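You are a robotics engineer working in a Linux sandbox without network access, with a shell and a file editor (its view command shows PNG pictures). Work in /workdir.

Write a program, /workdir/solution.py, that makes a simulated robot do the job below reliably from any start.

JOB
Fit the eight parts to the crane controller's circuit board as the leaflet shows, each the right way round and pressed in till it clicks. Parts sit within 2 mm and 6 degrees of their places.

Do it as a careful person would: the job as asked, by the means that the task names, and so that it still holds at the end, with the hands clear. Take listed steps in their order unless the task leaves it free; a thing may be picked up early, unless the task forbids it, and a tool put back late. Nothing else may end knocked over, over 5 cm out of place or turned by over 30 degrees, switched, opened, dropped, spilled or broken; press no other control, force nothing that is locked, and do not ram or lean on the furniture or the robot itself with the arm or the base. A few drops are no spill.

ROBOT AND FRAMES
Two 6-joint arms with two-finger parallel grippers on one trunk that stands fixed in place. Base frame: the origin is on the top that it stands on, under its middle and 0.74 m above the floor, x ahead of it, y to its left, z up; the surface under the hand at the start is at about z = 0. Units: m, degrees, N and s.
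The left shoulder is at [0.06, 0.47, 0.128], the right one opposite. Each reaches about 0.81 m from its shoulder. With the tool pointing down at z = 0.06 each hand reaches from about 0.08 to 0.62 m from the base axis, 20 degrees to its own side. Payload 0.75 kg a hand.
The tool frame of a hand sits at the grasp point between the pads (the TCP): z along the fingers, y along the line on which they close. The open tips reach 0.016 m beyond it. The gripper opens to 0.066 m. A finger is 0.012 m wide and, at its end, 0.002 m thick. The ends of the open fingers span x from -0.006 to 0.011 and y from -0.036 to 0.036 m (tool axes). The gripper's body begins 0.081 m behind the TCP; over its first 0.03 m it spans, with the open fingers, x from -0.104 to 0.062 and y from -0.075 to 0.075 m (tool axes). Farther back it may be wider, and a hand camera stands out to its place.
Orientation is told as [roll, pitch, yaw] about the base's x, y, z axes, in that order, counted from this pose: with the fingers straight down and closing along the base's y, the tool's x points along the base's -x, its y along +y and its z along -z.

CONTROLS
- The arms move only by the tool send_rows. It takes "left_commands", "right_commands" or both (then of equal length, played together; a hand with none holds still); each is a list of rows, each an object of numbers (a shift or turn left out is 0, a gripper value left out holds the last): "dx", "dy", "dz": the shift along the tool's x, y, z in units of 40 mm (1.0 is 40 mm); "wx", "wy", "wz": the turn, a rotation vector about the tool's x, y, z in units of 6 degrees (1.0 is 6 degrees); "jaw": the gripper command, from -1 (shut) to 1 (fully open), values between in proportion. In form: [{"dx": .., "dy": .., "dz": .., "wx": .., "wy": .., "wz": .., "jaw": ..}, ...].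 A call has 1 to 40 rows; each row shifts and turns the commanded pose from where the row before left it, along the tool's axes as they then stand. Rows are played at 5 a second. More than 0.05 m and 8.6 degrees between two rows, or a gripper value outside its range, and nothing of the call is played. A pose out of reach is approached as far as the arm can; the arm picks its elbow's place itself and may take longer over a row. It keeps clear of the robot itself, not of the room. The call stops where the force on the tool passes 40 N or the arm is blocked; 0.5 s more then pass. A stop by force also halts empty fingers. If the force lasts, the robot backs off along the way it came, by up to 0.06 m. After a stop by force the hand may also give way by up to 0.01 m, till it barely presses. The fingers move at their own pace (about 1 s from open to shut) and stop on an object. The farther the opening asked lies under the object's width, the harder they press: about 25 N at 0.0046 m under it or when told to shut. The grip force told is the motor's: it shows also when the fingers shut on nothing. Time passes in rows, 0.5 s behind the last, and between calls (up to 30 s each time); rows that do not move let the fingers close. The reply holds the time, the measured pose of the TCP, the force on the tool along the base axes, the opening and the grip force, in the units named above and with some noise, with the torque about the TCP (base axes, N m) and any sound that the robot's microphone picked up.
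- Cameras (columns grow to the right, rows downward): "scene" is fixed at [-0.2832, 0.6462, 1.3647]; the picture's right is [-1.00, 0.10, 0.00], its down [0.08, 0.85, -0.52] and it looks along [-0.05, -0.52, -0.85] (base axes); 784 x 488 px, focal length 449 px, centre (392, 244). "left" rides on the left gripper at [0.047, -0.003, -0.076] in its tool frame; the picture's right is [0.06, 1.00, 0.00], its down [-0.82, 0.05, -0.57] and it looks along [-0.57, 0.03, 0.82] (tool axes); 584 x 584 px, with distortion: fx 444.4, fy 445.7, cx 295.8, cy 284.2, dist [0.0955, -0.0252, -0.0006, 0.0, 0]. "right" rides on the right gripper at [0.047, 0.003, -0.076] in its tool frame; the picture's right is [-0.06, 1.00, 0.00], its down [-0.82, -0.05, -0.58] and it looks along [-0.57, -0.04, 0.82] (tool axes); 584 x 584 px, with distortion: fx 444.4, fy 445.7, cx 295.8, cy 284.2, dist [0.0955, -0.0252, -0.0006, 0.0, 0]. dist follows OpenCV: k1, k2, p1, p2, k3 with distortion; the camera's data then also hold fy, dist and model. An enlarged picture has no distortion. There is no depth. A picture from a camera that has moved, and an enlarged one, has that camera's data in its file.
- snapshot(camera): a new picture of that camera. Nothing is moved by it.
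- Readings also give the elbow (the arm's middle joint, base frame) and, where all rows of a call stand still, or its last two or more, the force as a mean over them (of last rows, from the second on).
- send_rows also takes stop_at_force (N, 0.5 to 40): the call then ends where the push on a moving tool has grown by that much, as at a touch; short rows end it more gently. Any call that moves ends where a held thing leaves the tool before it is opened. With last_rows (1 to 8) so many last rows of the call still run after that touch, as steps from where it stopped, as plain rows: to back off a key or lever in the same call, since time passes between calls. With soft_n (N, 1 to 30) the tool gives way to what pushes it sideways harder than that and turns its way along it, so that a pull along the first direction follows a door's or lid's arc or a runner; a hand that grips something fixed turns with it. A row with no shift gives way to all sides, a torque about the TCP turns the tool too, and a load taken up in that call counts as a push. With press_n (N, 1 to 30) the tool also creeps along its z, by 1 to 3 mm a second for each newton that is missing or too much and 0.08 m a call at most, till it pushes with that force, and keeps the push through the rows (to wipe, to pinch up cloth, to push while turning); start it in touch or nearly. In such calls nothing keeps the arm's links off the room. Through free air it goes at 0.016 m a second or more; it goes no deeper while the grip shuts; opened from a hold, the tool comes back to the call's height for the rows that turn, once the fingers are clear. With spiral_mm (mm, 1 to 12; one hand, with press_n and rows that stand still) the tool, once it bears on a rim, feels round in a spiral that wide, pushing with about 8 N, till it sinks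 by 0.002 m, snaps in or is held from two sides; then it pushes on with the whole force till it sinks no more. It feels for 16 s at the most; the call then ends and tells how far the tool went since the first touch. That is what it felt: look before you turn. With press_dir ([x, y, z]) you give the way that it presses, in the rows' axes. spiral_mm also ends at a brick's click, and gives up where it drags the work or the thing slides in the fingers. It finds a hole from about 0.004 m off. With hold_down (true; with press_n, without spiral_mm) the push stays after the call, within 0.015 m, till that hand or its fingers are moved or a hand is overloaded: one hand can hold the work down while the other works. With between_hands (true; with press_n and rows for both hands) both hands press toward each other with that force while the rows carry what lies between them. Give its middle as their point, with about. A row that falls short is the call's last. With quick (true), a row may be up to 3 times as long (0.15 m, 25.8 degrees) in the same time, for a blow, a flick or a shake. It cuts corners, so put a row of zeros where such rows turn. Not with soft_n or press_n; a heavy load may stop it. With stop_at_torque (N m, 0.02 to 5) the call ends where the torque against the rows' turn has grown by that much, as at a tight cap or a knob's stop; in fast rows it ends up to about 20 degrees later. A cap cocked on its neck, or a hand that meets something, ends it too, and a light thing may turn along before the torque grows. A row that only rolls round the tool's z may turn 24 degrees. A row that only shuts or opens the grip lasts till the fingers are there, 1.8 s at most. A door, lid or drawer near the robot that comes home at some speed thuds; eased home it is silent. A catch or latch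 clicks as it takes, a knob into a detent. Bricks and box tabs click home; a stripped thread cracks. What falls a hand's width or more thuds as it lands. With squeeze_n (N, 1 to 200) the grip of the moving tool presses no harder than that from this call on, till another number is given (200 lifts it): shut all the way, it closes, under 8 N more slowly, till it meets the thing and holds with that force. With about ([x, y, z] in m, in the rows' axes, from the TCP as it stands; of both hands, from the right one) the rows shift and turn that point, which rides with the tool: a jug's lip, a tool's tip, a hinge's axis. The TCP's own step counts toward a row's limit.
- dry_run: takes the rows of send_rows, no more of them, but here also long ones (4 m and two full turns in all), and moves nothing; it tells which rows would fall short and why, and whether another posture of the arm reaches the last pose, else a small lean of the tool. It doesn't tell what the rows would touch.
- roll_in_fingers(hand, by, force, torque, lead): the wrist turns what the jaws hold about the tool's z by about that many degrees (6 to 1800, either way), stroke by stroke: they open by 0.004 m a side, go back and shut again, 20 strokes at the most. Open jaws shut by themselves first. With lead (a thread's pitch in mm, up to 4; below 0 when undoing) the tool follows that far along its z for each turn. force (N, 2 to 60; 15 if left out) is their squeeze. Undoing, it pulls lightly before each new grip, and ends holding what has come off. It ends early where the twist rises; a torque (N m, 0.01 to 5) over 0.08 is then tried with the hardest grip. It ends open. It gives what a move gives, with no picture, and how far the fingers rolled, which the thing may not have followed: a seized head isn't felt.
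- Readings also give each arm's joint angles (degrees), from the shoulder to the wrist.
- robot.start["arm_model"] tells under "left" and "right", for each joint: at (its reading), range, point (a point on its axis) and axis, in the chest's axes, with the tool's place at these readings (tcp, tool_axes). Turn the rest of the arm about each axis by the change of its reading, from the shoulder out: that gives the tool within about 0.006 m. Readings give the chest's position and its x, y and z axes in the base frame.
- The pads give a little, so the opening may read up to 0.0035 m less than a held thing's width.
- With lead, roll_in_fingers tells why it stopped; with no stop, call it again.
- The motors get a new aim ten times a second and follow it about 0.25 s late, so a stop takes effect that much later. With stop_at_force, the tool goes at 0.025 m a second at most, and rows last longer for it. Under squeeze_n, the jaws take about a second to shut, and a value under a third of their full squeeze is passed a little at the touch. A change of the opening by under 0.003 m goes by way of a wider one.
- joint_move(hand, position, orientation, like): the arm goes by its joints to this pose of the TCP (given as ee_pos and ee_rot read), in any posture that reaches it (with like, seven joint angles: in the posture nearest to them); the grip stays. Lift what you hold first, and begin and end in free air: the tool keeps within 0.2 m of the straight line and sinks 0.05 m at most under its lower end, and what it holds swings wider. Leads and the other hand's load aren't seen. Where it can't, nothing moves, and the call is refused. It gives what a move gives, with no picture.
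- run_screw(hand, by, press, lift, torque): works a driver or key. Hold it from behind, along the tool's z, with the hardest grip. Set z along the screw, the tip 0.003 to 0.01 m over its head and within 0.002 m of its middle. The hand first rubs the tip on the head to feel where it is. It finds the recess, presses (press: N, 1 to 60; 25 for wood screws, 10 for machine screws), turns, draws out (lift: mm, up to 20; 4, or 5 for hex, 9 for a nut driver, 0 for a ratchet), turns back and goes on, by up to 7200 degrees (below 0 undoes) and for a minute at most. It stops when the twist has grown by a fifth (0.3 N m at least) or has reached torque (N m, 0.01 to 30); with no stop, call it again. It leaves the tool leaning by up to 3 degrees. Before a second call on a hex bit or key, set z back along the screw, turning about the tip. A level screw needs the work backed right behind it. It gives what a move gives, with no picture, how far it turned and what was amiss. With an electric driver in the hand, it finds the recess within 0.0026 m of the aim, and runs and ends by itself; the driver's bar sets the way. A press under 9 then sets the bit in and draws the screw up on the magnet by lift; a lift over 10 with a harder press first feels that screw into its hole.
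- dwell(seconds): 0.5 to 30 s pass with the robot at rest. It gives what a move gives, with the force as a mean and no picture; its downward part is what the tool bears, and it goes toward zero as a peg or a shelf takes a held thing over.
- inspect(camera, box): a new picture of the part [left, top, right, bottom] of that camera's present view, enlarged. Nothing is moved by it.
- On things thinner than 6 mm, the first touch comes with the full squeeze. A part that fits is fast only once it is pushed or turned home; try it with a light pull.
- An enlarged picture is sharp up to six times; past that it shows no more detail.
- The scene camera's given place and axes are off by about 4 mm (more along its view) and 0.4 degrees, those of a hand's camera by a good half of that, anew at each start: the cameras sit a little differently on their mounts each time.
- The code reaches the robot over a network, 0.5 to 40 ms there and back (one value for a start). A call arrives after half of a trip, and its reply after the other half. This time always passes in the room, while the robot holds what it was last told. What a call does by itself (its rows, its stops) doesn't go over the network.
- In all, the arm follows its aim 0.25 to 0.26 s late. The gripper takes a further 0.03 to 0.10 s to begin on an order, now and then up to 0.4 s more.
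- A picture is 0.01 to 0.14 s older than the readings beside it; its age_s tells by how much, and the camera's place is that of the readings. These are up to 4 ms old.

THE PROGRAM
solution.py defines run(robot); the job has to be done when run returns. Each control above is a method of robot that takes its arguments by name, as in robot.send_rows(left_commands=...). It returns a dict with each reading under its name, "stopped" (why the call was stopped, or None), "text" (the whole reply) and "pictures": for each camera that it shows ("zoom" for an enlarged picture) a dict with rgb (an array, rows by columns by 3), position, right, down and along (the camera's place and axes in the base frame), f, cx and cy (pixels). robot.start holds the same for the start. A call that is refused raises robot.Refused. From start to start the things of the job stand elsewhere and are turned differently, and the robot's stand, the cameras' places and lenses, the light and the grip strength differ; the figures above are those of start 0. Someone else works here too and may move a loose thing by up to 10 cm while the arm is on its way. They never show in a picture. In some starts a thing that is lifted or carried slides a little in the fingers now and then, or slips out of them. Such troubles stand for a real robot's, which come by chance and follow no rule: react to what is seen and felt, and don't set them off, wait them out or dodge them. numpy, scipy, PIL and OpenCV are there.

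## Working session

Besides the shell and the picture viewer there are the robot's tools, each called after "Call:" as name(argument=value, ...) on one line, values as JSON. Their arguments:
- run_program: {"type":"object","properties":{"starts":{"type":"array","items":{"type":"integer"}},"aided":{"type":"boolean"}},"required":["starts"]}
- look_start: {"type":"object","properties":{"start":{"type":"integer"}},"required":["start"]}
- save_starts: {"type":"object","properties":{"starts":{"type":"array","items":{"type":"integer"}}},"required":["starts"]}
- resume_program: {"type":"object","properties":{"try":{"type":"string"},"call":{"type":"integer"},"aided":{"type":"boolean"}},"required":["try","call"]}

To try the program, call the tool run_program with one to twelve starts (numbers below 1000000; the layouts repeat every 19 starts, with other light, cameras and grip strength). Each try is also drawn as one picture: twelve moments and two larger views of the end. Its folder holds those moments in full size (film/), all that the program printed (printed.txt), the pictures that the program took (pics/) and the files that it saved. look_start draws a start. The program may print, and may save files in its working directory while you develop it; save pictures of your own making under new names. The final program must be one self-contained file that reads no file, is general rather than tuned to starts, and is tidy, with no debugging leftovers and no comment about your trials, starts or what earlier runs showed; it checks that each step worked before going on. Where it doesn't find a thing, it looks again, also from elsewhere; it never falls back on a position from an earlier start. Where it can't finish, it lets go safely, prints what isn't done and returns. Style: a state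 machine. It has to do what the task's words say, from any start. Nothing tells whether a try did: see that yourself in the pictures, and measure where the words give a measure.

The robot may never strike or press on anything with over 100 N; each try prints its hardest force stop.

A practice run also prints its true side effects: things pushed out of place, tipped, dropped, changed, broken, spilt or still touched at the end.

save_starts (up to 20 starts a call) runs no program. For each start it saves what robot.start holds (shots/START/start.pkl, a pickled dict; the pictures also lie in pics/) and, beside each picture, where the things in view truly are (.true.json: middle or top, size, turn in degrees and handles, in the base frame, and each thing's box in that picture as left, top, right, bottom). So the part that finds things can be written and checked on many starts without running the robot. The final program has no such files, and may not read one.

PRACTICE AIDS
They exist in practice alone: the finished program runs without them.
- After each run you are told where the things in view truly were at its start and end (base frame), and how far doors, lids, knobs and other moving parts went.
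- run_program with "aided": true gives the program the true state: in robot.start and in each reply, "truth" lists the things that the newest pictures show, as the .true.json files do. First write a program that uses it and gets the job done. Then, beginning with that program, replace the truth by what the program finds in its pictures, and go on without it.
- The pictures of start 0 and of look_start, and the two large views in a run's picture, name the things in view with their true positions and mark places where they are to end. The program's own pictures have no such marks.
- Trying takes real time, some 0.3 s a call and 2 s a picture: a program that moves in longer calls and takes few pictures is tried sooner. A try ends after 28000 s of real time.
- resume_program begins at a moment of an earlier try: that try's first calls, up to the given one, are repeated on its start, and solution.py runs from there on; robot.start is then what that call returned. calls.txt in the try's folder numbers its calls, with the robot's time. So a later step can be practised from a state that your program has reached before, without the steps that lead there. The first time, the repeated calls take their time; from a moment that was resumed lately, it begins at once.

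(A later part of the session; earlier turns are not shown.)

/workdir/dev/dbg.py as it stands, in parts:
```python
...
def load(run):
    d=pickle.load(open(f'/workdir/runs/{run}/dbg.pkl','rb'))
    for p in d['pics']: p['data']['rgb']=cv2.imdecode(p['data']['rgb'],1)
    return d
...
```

```bash
cd /workdir; cat src/e_parts.py src/f_room.py
```

```text
# ---------------------------------------------------------------- telling how a part lies

class Outlines:
    """How a kind of part looks from all round, on a coarse grid, and the ways it can lie."""

    FAR = 150.0

    def __init__(self, kind, count=260, cells=30):
        k = np.arange(count) + 0.5
        z, around = 1 - 2 * k / count, k * np.pi * (3 - 5 ** 0.5)
        self.sights = np.c_[np.sqrt(1 - z * z) * np.cos(around), np.sqrt(1 - z * z) * np.sin(around), z]
        self.cell = 2.3 * kind.radius / cells
        steps = (np.arange(cells) + 0.5 - cells / 2) * self.cell
        self.grid = np.dstack(np.meshgrid(steps, steps)).reshape(-1, 2)
        self.rots = np.array([align(sight, Z) for sight in self.sights])
        self.middles, masks = np.zeros((count, 2)), []
        for k, (sight, rot) in enumerate(zip(self.sights, self.rots)):
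            def materials(grid):
                rays = np.c_[grid, np.full(len(grid), self.FAR)] @ rot
                return kind.material[kind.cast(kind.centre - sight * self.FAR, rays)[1]]

            marked = np.isin(materials(self.grid), kind.marked)
            if marked.any():
                self.middles[k] = self.grid[marked].mean(0)
            masks.append((materials(self.grid + self.middles[k]) == np.c_[kind.materials]).ravel())
        self.masks = np.array(masks, np.float32)
        self.rests = []
        for down in planes_of(kind.hull)[:, :3]:
            rot = align(down, -Z)
            rocked = spin(np.c_[ring(8), np.zeros(8)] * 3) @ rot
            heights = -((kind.hull - kind.weight) @ np.r_[rocked[:, 2], rot[2:]].T).min(0)
            if heights[:-1].min() > heights[-1] and all(
                    kind.apart(align(other[2], Z), align(-down, Z)) > 5 for other in self.rests):
                self.rests.append(rot)


def outlines_of(kind):
    kind.outlines = kind.outlines or Outlines(kind)
    return kind.outlines


def meeting_point(pictures, pixels, near):
    """Where the rays through these pixels come closest, with a weak pull toward `near`."""
    normal, pull = 0.01 * np.eye(3), 0.01 * near
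    for picture, uv in zip(pictures, pixels):
        ray = unit(picture.rays(uv))
        across = np.eye(3) - np.outer(ray, ray)
        normal, pull = normal + across, pull + across @ picture.camera[:3, 3]
    return np.linalg.solve(normal, pull)


def patch_of(kind, picture, point):
    """The middle of the patch of a part's colours near a point, and the palette. None if none."""
    uv, radius = picture.pixel(point), kind.radius * picture.scale(point)
    for _ in range(2):
        palette = Palette(picture, kind, picture.at_height(uv, point[2]))
        mask = (np.max([palette.gain(m) for m in kind.marked], 0) > 0.25).astype(np.uint8)
        spots = np.argwhere(cv2.morphologyEx(mask, cv2.MORPH_OPEN, np.ones((3, 3))))[:, ::-1]
        for reach in (1.6, 1.3, 1.2, 1.1, 1.1):
            near = spots[norm(spots - uv, axis=1) < radius * reach]
            if len(near) < 0.08 * radius ** 2:
                return None
            uv = near.mean(0)
    return uv, palette


class Matches:
    """How well each outline of a part, at each roll, suits the patch in one picture."""

    def __init__(self, kind, picture, palette, uv, point):
        self.kind, self.picture, self.outlines = kind, picture, outlines_of(kind)
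        self.far, cell = norm(point - picture.camera[:3, 3]), self.outlines.cell
        self.frame = align(picture.camera[:3, 2], picture.rays(uv)) @ picture.camera[:3, :3]
        self.frames = self.frame @ spin(np.outer(np.arange(0, 360, 10), Z))
        self.moves = np.array(list(itertools.product((-1.3, 0, 1.3), repeat=2))) * cell
        spots = np.array([picture.pixel(picture.camera[:3, 3] + np.c_[
            self.outlines.grid + move, np.full(len(self.outlines.grid), self.far)] @ frame.T)
            for frame in self.frames for move in self.moves])
        gains = [sample(cv2.GaussianBlur(palette.gain(m), (0, 0), 0.4 * cell * picture.f / self.far), spots)
                 for m in kind.materials]
        merits = (self.outlines.masks @ np.hstack(gains).T).reshape(-1, len(self.frames), len(self.moves))
        self.merits, self.best_moves = merits.max(2), merits.argmax(2)

    def rotations(self):
        return (self.frames[None] @ self.outlines.rots[:, None]).reshape(-1, 3, 3)

    def index(self, rots):
        local = self.frame.T @ rots
        sight = (local[:, 2] @ self.outlines.sights.T).argmax(1)
        roll = local @ np.swapaxes(self.outlines.rots[sight], 1, 2)
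        roll = np.degrees(np.arctan2(roll[:, 1, 0] - roll[:, 0, 1], roll[:, 0, 0] + roll[:, 1, 1]))
        return sight, np.round(roll / 10).astype(int) % len(self.frames)

    def centre_pixel(self, rot):
        (sight,), (roll,) = self.index(rot[None])
        offset = self.moves[self.best_moves[sight, roll]] - self.outlines.middles[sight]
        return self.picture.pixel(self.picture.camera[:3, 3] + self.frames[roll] @ np.r_[offset, self.far])


def likeness(kind, picture, palette, m):
    """How well a pose explains a picture: the area of right colours, and the edges found (mm)."""
    centre = carry(m, kind.centre)
    scale, steps = picture.scale(centre), np.linspace(-1.05, 1.05, 56) * kind.radius
    uv = np.dstack(np.meshgrid(steps, steps)) * scale + picture.pixel(centre)
    hit = kind.cast(carry(inv(m), picture.camera[:3, 3]), picture.rays(uv.reshape(-1, 2)) @ m[:3, :3])[1]
    material = kind.material[hit].reshape(uv.shape[:2])
    area = sum(sample(palette.gain(name), uv)[material == name].sum() for name in kind.materials)
    edges = Edges(kind, picture, m, 0.25 * scale)
    if not len(edges.points):
        return np.zeros(3)
    off, weight = steepest(picture, edges.uv, edges.across, max(2, 0.6 * scale), max(0.75, 0.12 * scale))
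    found = weight * np.exp(-(off / max(0.8, 0.25 * scale)) ** 2)
    return np.array([area * (steps[1] - steps[0]) ** 2, found.sum(), len(found)])


class Sighting:
    """The likeliest pose of a part, with its lead over the next and the share of its edges found."""

    def __init__(self, m, lead, quality):
        self.pose, self.lead, self.quality = m, lead, quality


def recognise(kind, pictures, point):
    """Tells how the part lies that these pictures show near a point. None if they show none."""
    patches = [patch_of(kind, picture, point) for picture in pictures]
    if patches[-1] is None:
        return None
    pictures = [picture for picture, patch in zip(pictures, patches) if patch]
    pixels, palettes = zip(*filter(None, patches))
    point = meeting_point(pictures, pixels, point)
    matches = [Matches(kind, *view, point) for view in zip(pictures, palettes, pixels)]
    lying = (spin(np.outer(np.arange(0, 360, 6), Z))[None]
             @ np.array(outlines_of(kind).rests)[:, None]).reshape(-1, 3, 3)
    tried = []
    for rots, keep, tilt, handicap in ((lying, 9, 0.5, 1.0), (matches[-1].rotations(), 6, 30, 0.94)):
        starts = []
        for rot in rots[np.argsort(-sum(m.merits[m.index(rots)] for m in matches))[:800]]:
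            if len(starts) < keep and all(kind.apart(rot, other) > 28 for other in starts):
                starts.append(rot)
        if kind.twins == 1:
            starts += [rot @ spin(180 * Z) for rot in starts[:2]]
        for rot in starts:
            centre = meeting_point(pictures, [m.centre_pixel(rot) for m in matches], point)
            fit = Fit(kind, pictures, pose(rot, centre - rot @ kind.centre), (tilt, tilt, 30, 8, 8, 8))
            fit.by_colour(palettes, 3, 2.2, 1.4).by_edges(1.2, 0.6)
            area, found, count = sum(likeness(kind, picture, palette, fit.seen_in(k))
                                     for k, (picture, palette) in enumerate(zip(pictures, palettes)))
            tried.append((handicap * (area + 1.6 * found) - 0.6 * count, fit.pose, found / max(count, 30)))
            DEBUG.tried.append((tried[-1], area, found, count, tilt, fit))  #DBG
    merit, m, quality = max(tried, key=lambda t: t[0])
    rival = max([t[0] for t in tried if kind.apart(t[1][:3, :3], m[:3, :3]) > 25], default=0)
    return Sighting(m, (merit - rival) / len(pictures), quality)


# ---------------------------------------------------------------- what is in the way

WOOD = box(0, 12, 500, 250, -BOARD_HEIGHT, WOOD_HEIGHT - BOARD_HEIGHT, "wood")[0]
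CLEATS = ([box(a * 76, b * 68, 28, 13, -11, -5.5, "wood")[0] for a in (-1, 1) for b in (-1, 1)]
          + [box(a * 105, 0, 13, 28, -11, -5.5, "wood")[0] for a in (-1, 1)])
# The leaflet's frame lies under the middle of its foot, x the way it leans.
LEAFLET = np.array([(x + back, y, z) for x, z in ((0, 0), (189.5, 265)) for back in (0, 4)
                    for y in (-210, 210)])
STANDS = [cylinder(0, 0, 112, 0, 450, "robot")[0]] + [
    cylinder(60, y, diameter, 0, height, "robot")[0]
    for y in (-470, 470) for diameter, height in ((210, 22), (130, 180))]


def lattice(low, high, pitch):
    """Points on the faces of a box."""
    axes = [np.linspace(a, b, int((b - a) / pitch) + 2) for a, b in zip(low, high)]
    points = np.array(list(itertools.product(*axes)))
    return points[((points == low) | (points == high)).any(1)]


GRIPPER_BODY = np.vstack([
    lattice((-30, -75, -100), (30, 75, -70), 25), lattice((30, -24, -95), (62, 24, -70), 20),
    lattice((-112, -25, -140), (-30, 25, -97), 28), lattice((-35, -35, -235), (35, 35, -100), 45)])


def gripper_points(width):
    """Points on the gripper in the tool frame, and how much room each wants."""
    points = []
    for z in (16, 13, 10, 6, 2, -3, -8, -14, -22, -30, -38, -52):
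        left, right, inner, outer = (np.interp(-z, -FINGER[:, 0], FINGER[:, k]) for k in range(1, 5))
        points += [(x, side * (width / 2 + y), z) for side in (-1, 1) for y in (inner, outer)
                   for x in (left, (left + right) / 2, right)]
    points = np.vstack([points, GRIPPER_BODY])
    return points, np.interp(-points[:, 2], [-16, 30, 70, 200], [1.0, 3.0, 5.0, 12.0])


class Block:
    """A convex obstacle."""

    def __init__(self, corners):
        self.corners, self.planes = corners, planes_of(corners)
        self.low, self.high = corners.min(0), corners.max(0)

    def distance(self, points):
        return (points @ self.planes[:, :3].T + self.planes[:, 3]).max(-1)


class Thing:
    """A loose part, or a patch of colour that may be one. Its pose is None till it is examined."""

    def __init__(self, kind, point, merit=1.0, m=None):
        self.kind, self.point, self.merit, self.pose = kind, point, merit, m

    def settle(self, m):
        self.pose, self.point = m, carry(m, self.kind.centre)

    def block(self):
        if self.pose is not None:
            return Block(carry(self.pose, self.kind.hull))
        return Block(cylinder(*self.point[:2], 1.8 * self.kind.radius, 0, self.point[2] + 16, "")[0])


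class Room:
    """All that is known of the table."""

    def __init__(self):
        self.board, self.leaflet, self.cloths = None, None, []
        self.slots, self.things = leaflet_steps(), []
        self.refresh()

    def refresh(self):
        """Rebuilds the models after the board, the leaflet, a cloth or a slot has changed."""
        fitted = [(carry(slot.seat, corners), material) for slot in self.slots if slot.filled
                  for corners, material in slot.kind.solids]
        self.board_shape = Shape(BOARD_SOLIDS + fitted, 2.5)
        self.fixed = [Block(corners) for corners in STANDS + self.cloths]
        if self.leaflet is not None:
            self.fixed.append(Block(carry(self.leaflet, LEAFLET)))
        if self.board is not None:
            kit = [WOOD, box(0, 0, 196, 124, -11, -8, "")[0], box(0, 0, 180, 110, -9, 0, "")[0],
                   box(2, 1, 160, 88, 0, SOCKET_HEIGHT, "")[0], cylinder(38, -26, 7, 0, 18, "")[0]]
            self.fixed += [Block(carry(self.board, corners)) for corners in kit + CLEATS]
            self.fixed += [Block(carry(self.board @ slot.seat, slot.kind.hull))
                           for slot in self.slots if slot.filled]

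    def blocks(self, without=None):
        return self.fixed + [thing.block() for thing in self.things if thing is not without]

    def distance(self, points, blocks, limit=30.0):
        """How far the points are from the table and the blocks, up to a limit."""
        flat = points.reshape(-1, 3)
        out = np.minimum(flat[:, 2], limit)
        low, high = flat.min(0, initial=1e9), flat.max(0, initial=-1e9)
        for block in blocks:
            if (low < block.high + limit).all() and (high > block.low - limit).all():
                near = np.flatnonzero(((flat > block.low - limit) & (flat < block.high + limit)).all(1))
                out[near] = np.minimum(out[near], block.distance(flat[near]))
        return out.reshape(points.shape[:-1])

    def clearance(self, tools, width, blocks, load=None):
        """The room to spare round the gripper, and round a load's corners, at these poses."""
        points, wanted = gripper_points(width)
        if load is not None:
            points, wanted = np.vstack([points, load]), np.r_[wanted, np.ones(len(load))]
        placed = points @ np.swapaxes(tools[..., :3, :3], -1, -2) + tools[..., None, :3, 3]
        return (self.distance(placed, blocks) - wanted).min(-1)

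    def over_wood(self, points):
        """How far inside the wood's edge the points lie, seen from above."""
        local = carry(inv(self.board), points)
        return np.minimum(250 - np.abs(local[..., 0]), 125 - np.abs(local[..., 1] - 12))

    def over_board(self, points):
        local = carry(inv(self.board), points)
        return np.minimum(90 - np.abs(local[..., 0]), 55 - np.abs(local[..., 1]))

    def ground(self, points):
        return np.where(self.over_board(points) > 0, BOARD_HEIGHT,
                        np.where(self.over_wood(points) > 0, WOOD_HEIGHT, 0.0))

    def in_sight(self, eyes, point, blocks):
        spots = point + unit(eyes - point)[..., None, :] * np.arange(22, 150, 8)[:, None]
        return self.distance(spots, blocks).min(-1)


def find_leaflet(pictures, board):
    """The leaflet's pose, from its bright foot and sides. None if the pictures don't show it."""
    lean = unit(LEAFLET[-3] - LEAFLET[1]) * [1, 0, 1]
    foot = [(y * Y, lean) for y in np.linspace(-200, 200, 41)]
    sides = [(s * 210 * Y + k * lean, -s * Y) for s in (-1, 1) for k in np.linspace(8, 120, 12)]
    edge, inward = (np.array(column) for column in zip(*foot + sides))
    probes = np.array([edge + 3 * inward, edge - 3 * inward])
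    greys = [p.blurred(1.0).min(2) * p.free for p in pictures]

    def merits(poses):
        spots = probes[:, None] @ np.swapaxes(poses[:, :3, :3], 1, 2) + poses[:, None, :3, 3]
        total = np.zeros(len(poses))
        for picture, grey in zip(pictures, greys):
            inside, outside = (sample(grey, picture.pixel(s), cv2.BORDER_CONSTANT) for s in spots)
            step = np.clip((inside - outside) / (inside + 10), -0.15, 0.15)
            total += (step * (np.minimum(inside, outside) > 25) * (inside > 110)).sum(1)
        return total

    best = pose(board[:3, :3] @ spin(90 * Z), carry(board, 195 * Y) * [1, 1, 0])
    for xs, ys, yaws in ((np.arange(-54, 55, 3), np.arange(-120, 121, 20), np.arange(-9, 10, 1.5)),
                         (np.arange(-4, 5, 1), np.arange(-24, 25, 3), np.arange(-1.5, 2, 0.5))):
        grid = np.array(list(itertools.product(xs, ys, [0], yaws)))
        poses = best @ pose(spin(np.outer(grid[:, 3], Z)), grid[:, :3])
        merit = merits(poses)
        best = poses[merit.argmax()]
    return best if merit.max() > 3 else None


def find_cloths(pictures, room):
    """Heaps standing on the parts of the table that look like cloth from wherever they are seen."""
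    pitch = 6.0
    grid = np.dstack(np.meshgrid(np.arange(0, 640, pitch), np.arange(-700, 700, pitch)))
    points = np.dstack([grid, np.full(grid.shape[:2], 12.0)])
    cloth, bare = np.zeros(grid.shape[:2]), np.zeros(grid.shape[:2])
    for picture in pictures:
        uv = picture.pixel(points)
        teal = sample(mismatch(to_hsv(picture.blurred(1.5)), TINTS["cloth"]), uv) < 0.4
        teal = cv2.morphologyEx(teal.astype(np.uint8), cv2.MORPH_CLOSE, np.ones((5, 5))) > 0
        cloth, bare = cloth + (teal & picture.shows(uv)), bare + (~teal & picture.shows(uv))
    mask = ((cloth > 0) & (bare == 0) & (room.over_board(points) < -30)).astype(np.uint8)
    count, labels = cv2.connectedComponents(cv2.morphologyEx(mask, cv2.MORPH_OPEN, np.ones((3, 3))))
    heaps = []
    for label in range(1, count):
        foot = grid[labels == label]
        if len(foot) > 60:
            inward = foot.mean(0) - foot
            top = foot + unit(inward) * np.minimum(45, 0.8 * norm(inward, axis=1))[:, None]
            corners = np.vstack([np.c_[xy, np.full(len(xy), z)] for xy, z in ((foot, 0), (foot, 25), (top, 135))])
            heaps.append(corners[ConvexHull(corners).vertices])
    return heaps


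def find_patches(picture, room):
    """Things that may be loose parts, from the patches of their colours in a picture."""
    hsv, found = to_hsv(picture.blurred(1.0)), []
    free = picture.free.copy()
    known = [carry(room.board, corners) for corners, _ in room.board_shape.solids[2:]] + STANDS
    for corners in known + ([] if room.leaflet is None else [carry(room.leaflet, LEAFLET[:4] + [8, 0, 11]).tolist()
                                                             + carry(room.leaflet, LEAFLET[4:]).tolist()]):
        if carry(inv(picture.camera), np.array(corners))[:, 2].max() > 30:
            picture.hide(np.array(corners), 1.5)
    free, picture.free = picture.free, free
    for kind in KINDS:
        mask = ((mismatch(hsv, TINTS[kind.colour]) < 0.4) * free).astype(np.uint8)
        mask = cv2.morphologyEx(mask, cv2.MORPH_OPEN, np.ones((2, 2)))
        count, labels = cv2.connectedComponents(cv2.dilate(mask, np.ones((9, 9))))
        for label in range(1, count):
            spots = np.argwhere((labels == label) & (mask > 0))[:, ::-1]
            point = picture.at_height(spots.mean(0), 18)
            point = picture.at_height(spots.mean(0), room.ground(point) + 11)
            scale = picture.scale(point)
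            area = len(spots) / (scale * kind.radius) ** 2
            span = norm(np.ptp(spots, axis=0)) / (scale * kind.radius)
            on_board = room.over_board(point) > -12
            if (0.1 < area < 3.2 and span < 4 and scale > 0.8 and room.over_wood(point) > -170
                    and not (on_board and kind is PLUG)):
                found.append(Thing(kind, point, min(area, 1.0)))
    return found
```

```bash
cd /workdir; cat src/g_plan.py dev/dbg.py dev/t4.py dev/tile.py
```

```text
# ---------------------------------------------------------------- planning

BACK = 32.0


def pinch(axis, side, place, tilt=0.0, bite=0.0):
    """Tool poses in a part's frame with the fingertips `bite` beyond a place."""
    closing = side * np.eye(3)[axis]
    rot = np.c_[np.cross(closing, -Z), closing, -Z] @ spin(np.multiply.outer(tilt, Y))
    return pose(rot, place + rot @ (bite * Z - TIP))


def same_poses(kind, m):
    """All the poses in which the part lies just as it does in m."""
    if kind.twins == 0:
        if np.hypot(m[2, 0], m[2, 1]) > 0.1:
            return m @ pose(spin(heading(m[2, :2]) * Z))[None]
        return m @ pose(spin(np.outer(np.arange(0, 180, 15), Z)))
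    return m[None]


def moves_to_stand(up):
    """How many turnings over it takes to stand a part up that has this direction upward."""
    return np.digitize(angle(up, Z), [20, 128])


def come_to_rest(kind, rot, axis):
    """The rotation that a part, let go on the table, rolls into about this axis, and its fall."""
    rots = spin(np.outer(np.arange(-120, 121, 2), axis)) @ rot
    heights = -((kind.hull - kind.weight) @ rots[:, 2].T).min(0)
    k = 60
    while 0 < k < 120 and min(heights[k - 1], heights[k + 1]) < heights[k] - 1e-6:
        k += 1 if heights[k + 1] < heights[k - 1] else -1
    return rots[k], heights[60] - heights[k]


class Plan:
    """An arm takes a part by `grasp` (the tool in the part's frame) and brings it to `goal`."""

    def __init__(self, arm, start, grasp, width, opening, merit):
        self.arm, self.start, self.grasp, self.merit = arm, start, grasp, merit
        self.width, self.opening = width, opening
        self.goal, self.resting, self.fits = None, None, False

    def to(self, goal, merit, resting=None):
        plan = Plan(self.arm, self.start, self.grasp, self.width, self.opening, self.merit + merit)
        plan.goal, plan.resting, plan.fits = goal, resting, resting is None
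        return plan


class Planner:
    """Chooses how to take a part and where to bring it. `daring` is the room it may lack."""

    def __init__(self, room, arms, thing, slot, daring=0.0):
        self.room, self.arms, self.kind, self.slot = room, arms, thing.kind, slot
        self.blocks, self.daring = room.blocks(thing), daring
        self.seatings = {}

    def ease(self, arm, tools):
        """How well an arm gets at these tool poses and away from them; under 0 if it can't."""
        margin = arm.solve(np.array([tools, tools @ shift(-BACK * Z), shift(BACK * Z) @ tools]))[1].min(0)
        across = (tools[:, 1, 3] * arm.pivots[0, 1] < 0) & (tools[:, 0, 3] < 120)
        return np.where((margin > 4) & ~across, np.minimum(margin, 30) / 8, -100)

    def spare(self, tools, width):
        poses = np.array([tools @ shift(-back * Z) for back in (0, 8, 18, BACK)])
        return (self.room.clearance(poses, width, self.blocks) - [[0], [0], [1], [3]]).min(0) + self.daring

    def picks(self, m, grasps, widths):
        """Plans, as yet without a goal, for those of the grasps that can be made."""
        plans = []
        for start in same_poses(self.kind, m):
            for width in np.unique(widths):
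                chosen = grasps[(widths == width) & ((start @ grasps)[:, 2, 2] < -0.45)]
                if len(chosen):
                    wide, narrow = min(width + 15, OPEN), width + 8
                    spares = np.array([self.spare(start @ chosen, wide), self.spare(start @ chosen, narrow)])
                    merits = np.where(spares < 0, -100, np.minimum(spares, 4) - [[0], [2.5]])
                    plans += [Plan(None, start, grasp, width, (wide, narrow)[merit.argmax()], merit.max())
                              for grasp, merit in zip(chosen, merits.T) if merit.max() > -50]
        if not plans:
            return []
        tools = np.array([plan.start @ plan.grasp for plan in plans])
        return [Plan(arm, plan.start, plan.grasp, plan.width, plan.opening, plan.merit + ease)
                for arm in self.arms for plan, ease in zip(plans, self.ease(arm, tools)) if ease > 0]

    def seating(self, plan):
        """The best of the seats that suit the part for this arm and grasp, and its merit."""
        key = plan.arm.side, plan.grasp.tobytes()
        if key not in self.seatings:
            turns = {0: (0, 90, 180, 270), 1: (0,), 2: (0, 180)}[self.kind.twins]
            seats = self.room.board @ self.slot.seat @ pose(spin(np.outer(turns, Z)))
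            tools = seats @ plan.grasp
            view = self.room.over_board(tools[:, :3, 3] + 55 * tools[:, :3, 0])
            spare = self.room.clearance(shift(4 * Z) @ tools, plan.width + 10, self.blocks)
            ease = self.ease(plan.arm, tools)
            merits = 2 * ease + np.clip(view, -20, 20) / 4 - 100 * ((spare < -self.daring) | (ease < 2.2))
            self.seatings[key] = seats[merits.argmax()], merits.max()
        return self.seatings[key]

    def fitting(self, m):
        """The best plan that takes the part straight to its slot, or None."""
        grasps = [(pinch(axis, side, height * Z), width)
                  for axis, width, height in self.kind.grips for side in (-1, 1)]
        plans = [plan.to(*self.seating(plan)) for plan in self.picks(m, *map(np.array, zip(*grasps)))]
        return max((plan for plan in plans if plan.merit > 0), key=lambda plan: plan.merit, default=None)

    def spots(self, near):
        """Open, level places to put the part down, the handiest first."""
        room, radius = self.room, self.kind.radius
        grid = np.array(list(itertools.product(np.arange(-330, 331, 22.0), np.arange(-200, 131, 22.0), [0])))
        spots = carry(room.board, grid)
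        spots[:, 2] = room.ground(spots)
        rim = spots[:, None] + np.c_[ring(12) * (radius + 12), np.zeros(12)]
        level = (room.ground(rim) == spots[:, 2:]).all(1) & (room.over_board(spots) < -radius - 35)
        others = [block for block in self.blocks if block.high[2] > WOOD_HEIGHT + 1]
        free = np.min([block.distance(spots + 4 * Z) for block in others], 0) - radius
        cost = (norm((spots - room.board[:3, 3])[:, :2], axis=1) + 0.3 * norm(spots - near, axis=1)
                - 2.0 * np.minimum(free, 55) + 25 * (spots[:, 2] == 0))
        chosen = []
        for k in np.argsort(cost):
            if level[k] and free[k] > 15 and spots[k, 0] > 110 and all(norm(spots[k] - s) > 40 for s in chosen):
                chosen.append(spots[k])
        return np.array(chosen).reshape(-1, 3)

    def turnings(self, plans):
        """For each plan the best tilt at which to put the part down: merit, tilt, plan, rest."""
        kind, tilts = self.kind, np.arange(-66, 67, 6.0)
        tools = pose(spin(np.outer(tilts, Y)) @ DOWN)
        out, known = [], {}
        for plan in plans:
            key = plan.grasp.tobytes()
            if key not in known:
                parts = tools @ inv(plan.grasp)
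                lowest = (kind.hull @ parts[:, 2, :3].T).min(0) + parts[:, 2, 3]
                spare = self.room.clearance(shift(np.outer(-lowest, Z)) @ tools, plan.width, []) + self.daring
                known[key] = (-1e9, 0, None)
                for k in np.flatnonzero(spare > 0):
                    rests = [come_to_rest(kind, spin(off * Y) @ parts[k, :3, :3], Y) for off in (0, -5, 5)]
                    left = max(moves_to_stand(rot[2]) for rot, _ in rests)
                    shaky = max(kind.apart(rests[0][0], rot) for rot, _ in rests) > 12
                    merit = (min(spare[k], 4) - 30 * left - 12 * shaky - 1.2 * rests[0][1]
                             - abs(tilts[k]) / 15)
                    known[key] = max(known[key], (merit, tilts[k], rests[0][0]), key=lambda t: t[0])
            merit, tilt, rest = known[key]
            if rest is not None:
                slant = angle((plan.start @ plan.grasp)[:3, 2], -Z)
                out.append((plan.merit + merit - slant / 15, tilt, plan, rest))
        return sorted(out, key=lambda t: -t[0])

    def set_downs(self, plan, tilt, rest, spots):
        """Plans that put the part down on these spots with the tool at this tilt, the best first."""
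        kind, yaws = self.kind, spin(np.outer(np.arange(0, 360, 30), Z))
        rots = np.tile(yaws @ spin(tilt * Y) @ DOWN @ plan.grasp[:3, :3].T, (len(spots), 1, 1))
        where, rests = np.repeat(spots, len(yaws), 0), np.tile(yaws @ rest, (len(spots), 1, 1))

        def standing(r):
            return pose(r, where - (r @ kind.weight) * [1, 1, 0] - np.outer((kind.hull @ r[:, 2].T).min(0), Z))

        goals = standing(rots)
        spare = self.spare(goals @ plan.grasp, min(plan.width + 12, OPEN))
        merits = (np.where(spare > 0, np.minimum(spare, 5), -100) + self.ease(plan.arm, goals @ plan.grasp)
                  - 0.25 * (np.arange(len(goals)) // len(yaws)))
        return [plan.to(goals[k], merits[k], standing(rests)[k]) for k in np.argsort(-merits) if merits[k] > -50]

    def moving(self, m, look_ahead=True, better_only=False):
        """The best plan that puts the part down more nearly upright, or handier. Or None."""
        tilts = np.arange(-180, 180, 7.5)
        grasps = [(grasp, width) for axis, width, across, height in self.kind.holds for side in (-1, 1)
                  for grasp in pinch(axis, side, across * np.eye(3)[1 - axis] + height * Z, tilts, 3.0)]
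        grasps += [(grasp, width) for axis, width, height in self.kind.grips for side in (-1, 1)
                   for grasp in pinch(axis, side, height * Z, np.arange(-30, 31, 10.0))]
        options = self.turnings(self.picks(m, *map(np.array, zip(*grasps))))
        spots, now = self.spots(m[:3, 3]), moves_to_stand(m[2, :3])
        for left in range(now + (not better_only)):
            tried = set()
            for _, tilt, plan, rest in options:
                way = plan.arm.side, plan.width, np.sign(tilt), np.sign((plan.start @ plan.grasp)[2, 0])
                if moves_to_stand(rest[2]) != left or way in tried or len(tried) > 5:
                    continue
                tried.add(way)
                reachable = spots[norm((spots - plan.arm.pivots[1])[:, :2], axis=1) < 640][:12]
                downs = self.set_downs(plan, tilt, rest, reachable) if len(reachable) else []
                if downs and not look_ahead:
                    return downs[0]
                for down in downs[:60 if left == 0 else 6]:
                    if self.fitting(down.resting) if left == 0 else self.moving(down.resting, False, True):
                        return down
        return None


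def choose_plan(room, arms, thing, slot):
    for daring in (0.0, 1.5, 4.0):
        planner = Planner(room, arms, thing, slot, daring)
        plan = planner.fitting(thing.pose) or planner.moving(thing.pose)
        if plan:
            return plan
    return None


def route(room, arm, goal, blocks, load=None):
    """Joint angles to go through so as to get to `goal` clear of everything."""
    def raised(q, height):
        tool = arm.forward(q)
        inward = unit((arm.pivots[1] - tool[:3, 3]) * [1, 1, 0])
        for pull in (0, 0.5, 1.2):
            up, margin = arm.solve(shift(height * (Z + pull * inward)) @ tool, q)
            if margin > 0:
                return up
        return q

    def spare(path):
        legs = [np.linspace(a, b, int(np.abs(b - a).max() / 2.5) + 2) for a, b in zip([arm.q] + path, path)]
        tools = arm.forward(np.vstack(legs))
        from_ends = np.minimum(*(norm(tools[:, :3, 3] - tools[k, :3, 3], axis=1) for k in (0, -1)))
        wanted = np.minimum(0.3 * from_ends, 16)
        return (room.clearance(tools, max(arm.width, arm.asked), blocks, load) - wanted).min()

    paths = [[goal]]
    for height in (35, 80, 140):
        if spare(paths[-1]) > 0:
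            return paths[-1]
        above = raised(arm.q, height), raised(goal, height)
        paths.append([above[0], above[1], goal])
    return max(paths, key=spare)


def viewpoint(room, arms, point, bearing, leans, distances, blocks, keep_from=()):
    """An arm and its joint angles for a look at a point, along a bearing if one is wanted."""
    options = np.array(list(itertools.product(np.arange(0, 360, 20.0) + (bearing or 0), leans, distances)))
    best = (-1e9, None, None)
    for arm in arms:
        tools = arm.aimed(point, *options.T, raised=0.1)
        q, margin = arm.solve(tools)
        merit = (np.minimum(margin, 20) / 4 - np.abs(q - arm.q).max(1) / 40
                 - np.abs(options[:, 1] - leans[0]) / 5 - np.abs(options[:, 2] - distances[0]) / 20
                 + np.minimum(room.in_sight((tools @ arm.mount)[:, :3, 3], point, blocks), 10))
        if bearing is not None:
            merit -= np.abs(wrap(options[:, 0] - bearing)) / 6
        for other in keep_from:
            merit -= np.maximum(80 - np.abs(wrap(options[:, 0] - other)), 0) / 4
        across = (tools[:, 1, 3] * arm.pivots[0, 1] < 0) & (tools[:, 0, 3] < 120)
        merit[(margin < 5) | across | (room.clearance(tools, OPEN, blocks) < 10)] = -1e9
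        if merit.max() > best[0]:
            best = merit.max(), arm, q[merit.argmax()]
    return best[1:]
import pickle,numpy as np,cv2
tried=[]; moves=[]; pics=[]; on=False; robot=None; notes=[]
def slim(r): return {k:v for k,v in r.items() if k not in('pictures','truth')}
def sent(arm,last,rows,options):
    if on: moves.append(dict(side=arm.side,cmd=np.array(last),q=arm.q.copy(),opt=options,n=len(rows),r=slim(arm.reply),lag=arm.lag.copy()))
def picture(arm,data,pic):
    pic.index=len(pics)
    if on: pics.append(dict(side=arm.side,data=data,q=arm.q.copy(),width=arm.width,camera=pic.camera,tool=arm.tool,time=arm.reply['time']))
def note(tag,**k):
    if on: notes.append(dict(tag=tag,pic=len(pics)-1,**k))
def save():
    P=[dict(p,data=dict(p['data'],rgb=cv2.imencode('.png',p['data']['rgb'])[1])) for p in pics]
    pickle.dump(dict(moves=moves,pics=P,notes=notes,start=slim(robot.start)),open('dbg.pkl','wb'))
def load(run):
    d=pickle.load(open(f'/workdir/runs/{run}/dbg.pkl','rb'))
    for p in d['pics']: p['data']['rgb']=cv2.imdecode(p['data']['rgb'],1)
    return d
def draw(S,shape,pic,m,col=(0,255,255),im=None,gamma=.8):
    if im is None:
        im=(255*(np.clip(pic.image[:,:,::-1],0,255)/255.)**gamma).astype(np.uint8).copy(); im[pic.free==0]=im[pic.free==0]//2+[60,0,0]
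    for u in S.Edges(shape,pic,m).uv: cv2.circle(im,tuple(np.round(u*16).astype(int)),14,col,-1,cv2.LINE_AA,4)
    return im
import sys; sys.path.insert(0,'/workdir/dev')
import pickle,time,dbg,json,glob
from S import *
K={k.name:k for k in KINDS}; rng=np.random.default_rng(int(sys.argv[1]) if len(sys.argv)>1 else 0)
class R: pass
for s in range(19):
    r=R(); r.start=pickle.load(open(f'shots/{s}/start.pkl','rb')); arms=[Arm(r,h) for h in('left','right')]
    th={}
    for f in glob.glob(f'shots/{s}/pics/*.true.json'):
        d=json.load(open(f))
        for t in (d if isinstance(d,list) else d['things']): th[(t['name'],tuple(t['centre']))]=t
    room=Room()
    for t in th.values():
        c=np.array(t['centre'])*1000
        if t['name'].startswith('controller'): room.board=pose(spin(-90*Z),[c[0],c[1],BOARD_HEIGHT])
        elif 'leaflet' in t['name']: room.leaflet=pose(spin((t['yaw']+90)*Z),c*[1,1,0])@shift(-96.5*X)
        elif 'corners' in t:
            foot=np.array(t['corners'])[:,:2]*1000; top=foot+unit(foot.mean(0)-foot)*45
            room.cloths.append(np.vstack([np.c_[xy,np.full(4,z)] for xy,z in((foot,0),(foot,25),(top,135))]))
        elif t['name'] in K:
            k=K[t['name']]; rests=[x for x in outlines_of(k).rests if abs(angle(x[2],Z)-t['tilt'])<5] or [spin(t['tilt']*X)]
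            rot=spin(t['yaw']*Z)@rests[rng.integers(len(rests))]; m=pose(rot,c-rot@k.centre); m[2,3]+=t['foot_top_z'][0]*1000-carry(m,k.hull)[:,2].min()
            room.things.append(Thing(k,c,1,m))
    room.refresh(); out=[]; t0=time.time()
    for slot in room.slots:
        g=next((x for x in room.things if x.kind is slot.kind),None)
        if g is not None:
            txt=slot.kind.name[:3]+'%d:'%angle(g.pose[:3,2],Z)
            for n in range(5):
                p=choose_plan(room,arms,g,slot)
                if p is None: txt+='NONE'; break
                if p.fits: txt+=p.arm.side[0].upper(); break
                txt+='%s%d(%d>%d)'%(p.arm.side[0],angle(p.resting[:3,2],Z),angle((p.start@p.grasp)[:3,2],-Z),angle((p.goal@p.grasp)[:3,2],-Z)); g.settle(p.resting)
            out.append(txt); room.things.remove(g)
        slot.filled=True; room.refresh()
    print(s,' '.join(out),'%.0fs'%(time.time()-t0),flush=True)
import sys,cv2,numpy as np
def tile(ims,n=3,labels=None):
    h=max(i.shape[0] for i in ims); w=max(i.shape[1] for i in ims)
    out=[]
    for k,i in enumerate(ims):
        c=np.zeros((h,w,3),np.uint8); c[:i.shape[0],:i.shape[1]]=i if i.ndim==3 else i[...,None]
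        if labels: cv2.putText(c,str(labels[k]),(4,16),0,0.5,(0,0,255),1,cv2.LINE_AA)
        out.append(c)
    while len(out)%n: out.append(out[0]*0)
    return np.vstack([np.hstack(out[i:i+n]) for i in range(0,len(out),n)])
if __name__=='__main__':
    out=sys.argv[1]; n=int(sys.argv[2]); sc=float(sys.argv[3]); fs=sys.argv[4:]
    ims=[cv2.resize(cv2.imread(f),None,fx=sc,fy=sc,interpolation=cv2.INTER_AREA if sc<1 else cv2.INTER_CUBIC) for f in fs]
    cv2.imwrite(out,tile(ims,n,[f.split('/')[-1][:-4] for f in fs]))
```

View /workdir/start0/pics/000_scene.png

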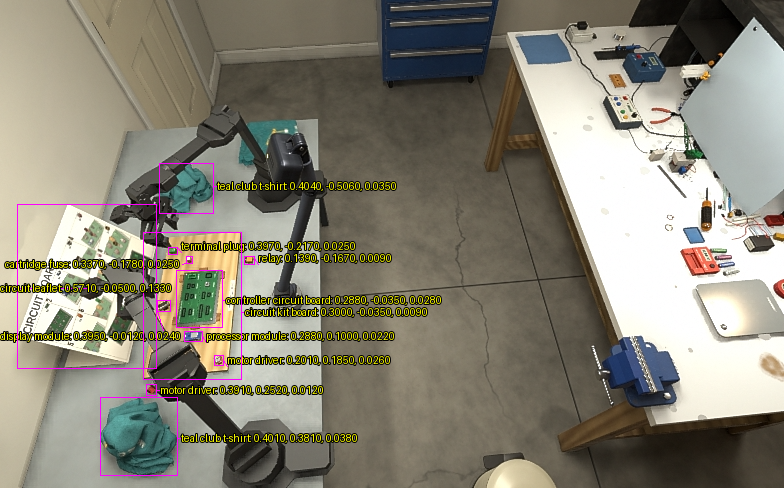

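```bash
cd /workdir; cat dev/t1.py; head -30 runs/007_start1/calls.txt; ls runs/007_start1 | head -20; python - <<'E'
import pickle
s=pickle.load(open('shots/2/start.pkl','rb'))
print(s.keys()); print(s['arm_model']['right']); print(s['text'][:1500] if 'text' in s else '')
E
cat shots/2/pics/000_scene.true.json | head -c 2500
```

```text
import sys; sys.path.insert(0,'/workdir/dev')
import pickle,time,dbg
from S import *
import S
from parts import NAMES
from tile import tile
np.set_printoptions(precision=1,suppress=True,linewidth=200)
class R: pass
board=Shape(BOARD_SOLIDS,2.5); K={k.name:k for k in KINDS}
for k in KINDS: t=time.time(); print(k.name,[int(angle(r[2],Z)) for r in outlines_of(k).rests],round(time.time()-t,1))
sets=[]
for run in['005_start0','005_start1','005_start7']:
    r=R(); r.start=pickle.load(open(f'runs/{run}/start.pkl','rb')); A={h:Arm(r,h) for h in('left','right')}
    for h,a in A.items():
        a.plain_mount,q=finger_mount(Picture(r.start['pictures'][h],np.eye(4)),a.plain_mount,66); print(h,a.plain_mount[:3,3],round(q,2))
    B=None
    for e in pickle.load(open(f'runs/{run}/blog.pkl','rb'))[::2]:
        a=A[e['h']]; a.read(e['r']); pic=a.picture(e['zoom']); t=time.time()
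        fs=[Fit(board,[pic],g).by_edges(9,6,4,2,1) for g in board_guesses(pic)]; f=max(fs,key=lambda f:f.support)
        print(e['h'][0],'%.2f/%.2f %d %.1fs'%(fs[0].quality,fs[1].quality,f.count,time.time()-t),end=' | ')
        if f.quality>.6:
            cov=inv(f.certainty)+np.diag([.12]*3+[.4]*3)**2; a.sightings.append((a.q,inv(pic.camera)@f.pose,np.linalg.cholesky(inv(cov)).T))
            if B is None: B=pose(spin(heading(f.pose[:3,0])*Z),np.r_[f.pose[:2,3],BOARD_HEIGHT])
    t=time.time(); B=calibrate(list(A.values()),B,False); print('\n',time.time()-t,B[:3,3],heading(B[:3,0]),e['t']['centre'])
    for a in A.values(): print(a.errors,np.sqrt((a.sighting_misses(a.errors,B).reshape(-1,6)**2).mean(0)))
    G={}
    for e in pickle.load(open(f'runs/{run}/log.pkl','rb')):
        a=A[e['h']]; a.read(e['r']); G.setdefault((e['t']['name'],tuple(e['t']['centre'])),[]).append((e['t'],a.picture(e['zoom'])))
    sets+=list(G.values())
pickle.dump(sets,open('/tmp/sets.pkl','wb'))
1 2.4 s send_rows
2 3.9 s send_rows
3 5.1 s send_rows
4 5.8 s send_rows
5 6.7 s send_rows
6 7.7 s send_rows
7 8.8 s send_rows
8 9.9 s send_rows
9 11.1 s send_rows
10 11.8 s send_rows
11 12.7 s send_rows
12 13.6 s send_rows
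13 14.7 s send_rows
14 15.8 s send_rows
15 16.9 s send_rows
16 17.6 s send_rows
17 18.8 s send_rows
18 19.7 s send_rows
19 20.8 s send_rows
20 21.9 s send_rows
21 23.0 s send_rows
22 23.7 s send_rows
23 24.6 s send_rows
24 25.6 s send_rows
25 27.5 s send_rows
26 28.2 s send_rows
27 29.1 s send_rows
28 30.0 s send_rows
29 31.9 s send_rows
30 33.8 s send_rows
calls.txt
film.png
glog.pkl
log.pkl
printed.txt
solution.py
dict_keys(['stopped', 'text', 'time', 'left_ee_pos', 'left_ee_rot', 'left_ft_force', 'left_moment', 'left_gripper_width', 'left_grip_force', 'left_joint angles', 'left_elbow', 'right_ee_pos', 'right_ee_rot', 'right_ft_force', 'right_moment', 'right_gripper_width', 'right_grip_force', 'right_joint angles', 'right_elbow', 'chest position', 'chest axes', 'pictures', 'arm_model'])
{'at': [52.04, 16.77, 0.0, 68.66, 0.14, 95.77, 51.61], 'range': [[-175.0, 175.0], [-104.0, 70.0], [0.0, 0.0], [2.0, 178.0], [-175.0, 175.0], [-105.0, 126.0], [-175.0, 175.0]], 'point': [[0.06, -0.47, -0.048], [0.06, -0.47, 0.0], [0.06, -0.47, 0.0], [0.1483, -0.3568, 0.2701], [0.271, -0.1996, 0.286], [0.3323, -0.121, 0.294], [0.3307, -0.1226, 0.1893]], 'axis': [[0.0, 0.0, 1.0], [-0.7884, 0.6151, 0.0], [0.0, 0.0, 0.0], [-0.7884, 0.6151, 0.0], [0.6132, 0.7859, 0.0797], [-0.7885, 0.615, 0.0024], [-0.0148, -0.015, -0.9998]], 'slides': [False, False, False, False, False, False, False], 'tcp': [0.3294, -0.124, 0.0943], 'tool_axes': [[-0.9999, -0.0068, 0.0141], [-0.007, 0.9999, -0.0149], [-0.014, -0.015, -0.9998]]}
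time: 0.0
left_ee_pos: [0.3411, 0.0916, 0.249]
left_ee_rot: [1.0, 0.7, -0.3]
left_ft_force: [0.0, -0.9, 0.3]
left_moment: [-0.02, 0.01, 0.02]
left_gripper_width: 0.066
left_grip_force: 0.0
left_joint angles: [53.4, 26.2, 0.0, 48.8, 0.0, 106.2, 53.0]
left_elbow: [0.172, 0.3219, 0.3717]
right_ee_pos: [0.3293, -0.1242, 0.2223]
right_ee_rot: [-0.9, 0.8, 0.4]
right_ft_force: [-0.5, -0.3, 0.1]
right_moment: [-0.03, 0.02, 0.01]
right_gripper_width: 0.066
right_grip_force: 0.1
right_joint angles: [52.0, 16.8, 0.0, 68.7, 0.1, 95.8, 51.6]
right_elbow: [0.1501, -0.3557, 0.3972]
chest position: [0.0001, 0.0002, 0.128]
chest axes: [[1.0, 0.0, 0.0], [0.0, 1.0, 0.0], [0.0, 0.0, 1.0]]
{"time_s": 0.0, "things": [{"name": "processor module", "centre": [0.154, 0.052, 0.022], "size": [0.052, 0.026, 0.016], "yaw": 14.0, "tilt": 0, "foot_top_z": [0.014, 0.03], "box": [574, 172, 589, 180]}, {"name": "motor driver", "centre": [0.195, 0.198, 0.012], "size": [0.022, 0.022, 0.024], "yaw": -4.0, "tilt": 0, "foot_top_z": [0.0, 0.024], "box": [573, 151, 580, 159]}, {"name": "motor driver", "centre": [0.245, 0.152, 0.026], "size": [0.022, 0.022, 0.024], "yaw": 153.0, "tilt": 0, "foot_top_z": [0.014, 0.038], "box": [590, 155, 597, 162]}, {"name": "relay", "centre": [0.31, -0.224, 0.027], "size": [0.017, 0.021, 0.027], "yaw": 121.0, "tilt": 0, "foot_top_z": [0.014, 0.041]}, {"name": "terminal plug", "centre": [0.33, -0.308, 0.025], "size": [0.016, 0.022, 0.022], "yaw": -136.0, "tilt": 0, "foot_top_z": [0.014, 0.036], "box": [667, 233, 676, 242]}, {"name": "cartridge fuse", "centre": [0.354, -0.007, 0.025], "size": [0.013, 0.016, 0.022], "yaw": -50.0, "tilt": 0, "foot_top_z": [0.014, 0.036]}, {"name": "speed knob", "centre": [0.103, -0.23, 0.008], "size": [0.02, 0.02, 0.015], "yaw": 166.0, "tilt": 0, "foot_top_z":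 [0.0, 0.015], "box": [593, 227, 600, 234]}, {"name": "controller circuit board", "centre": [0.238, -0.085, 0.028], "size": [0.196, 0.124, 0.029], "yaw": -90.0, "tilt": 0, "foot_top_z": [0.014, 0.042], "box": [590, 180, 642, 218]}, {"name": "circuit kit board", "centre": [0.25, -0.085, 0.009], "size": [0.5, 0.25, 0.018], "yaw": -90.0, "tilt": 0, "foot_top_z": [0.0, 0.019], "box": [563, 157, 686, 250]}, {"name": "circuit leaflet", "centre": [0.524, -0.037, 0.133], "size": [0.42, 0.193, 0.265], "yaw": -89.0, "tilt": 0, "foot_top_z": [0.0, 0.265], "box": [633, 102, 768, 228]}, {"name": "teal club t-shirt", "centre": [0.351, 0.331, 0.038], "corners": [[0.249, 0.402, 0.007], [0.373, 0.221, 0.011], [0.45, 0.259, 0.009], [0.327, 0.428, 0.007]], "top_z": 0.137, "own_corners": [[0.269, 0.344, 0.002], [0.361, 0.358, 0.002], [0.37, 0.231, 0.001], [0.295, 0.407, 0.002]], "lies_open": 0.16, "neck": [0.441, 0.272, 0.001], "box": [571, 105, 629, 150]}]}
```

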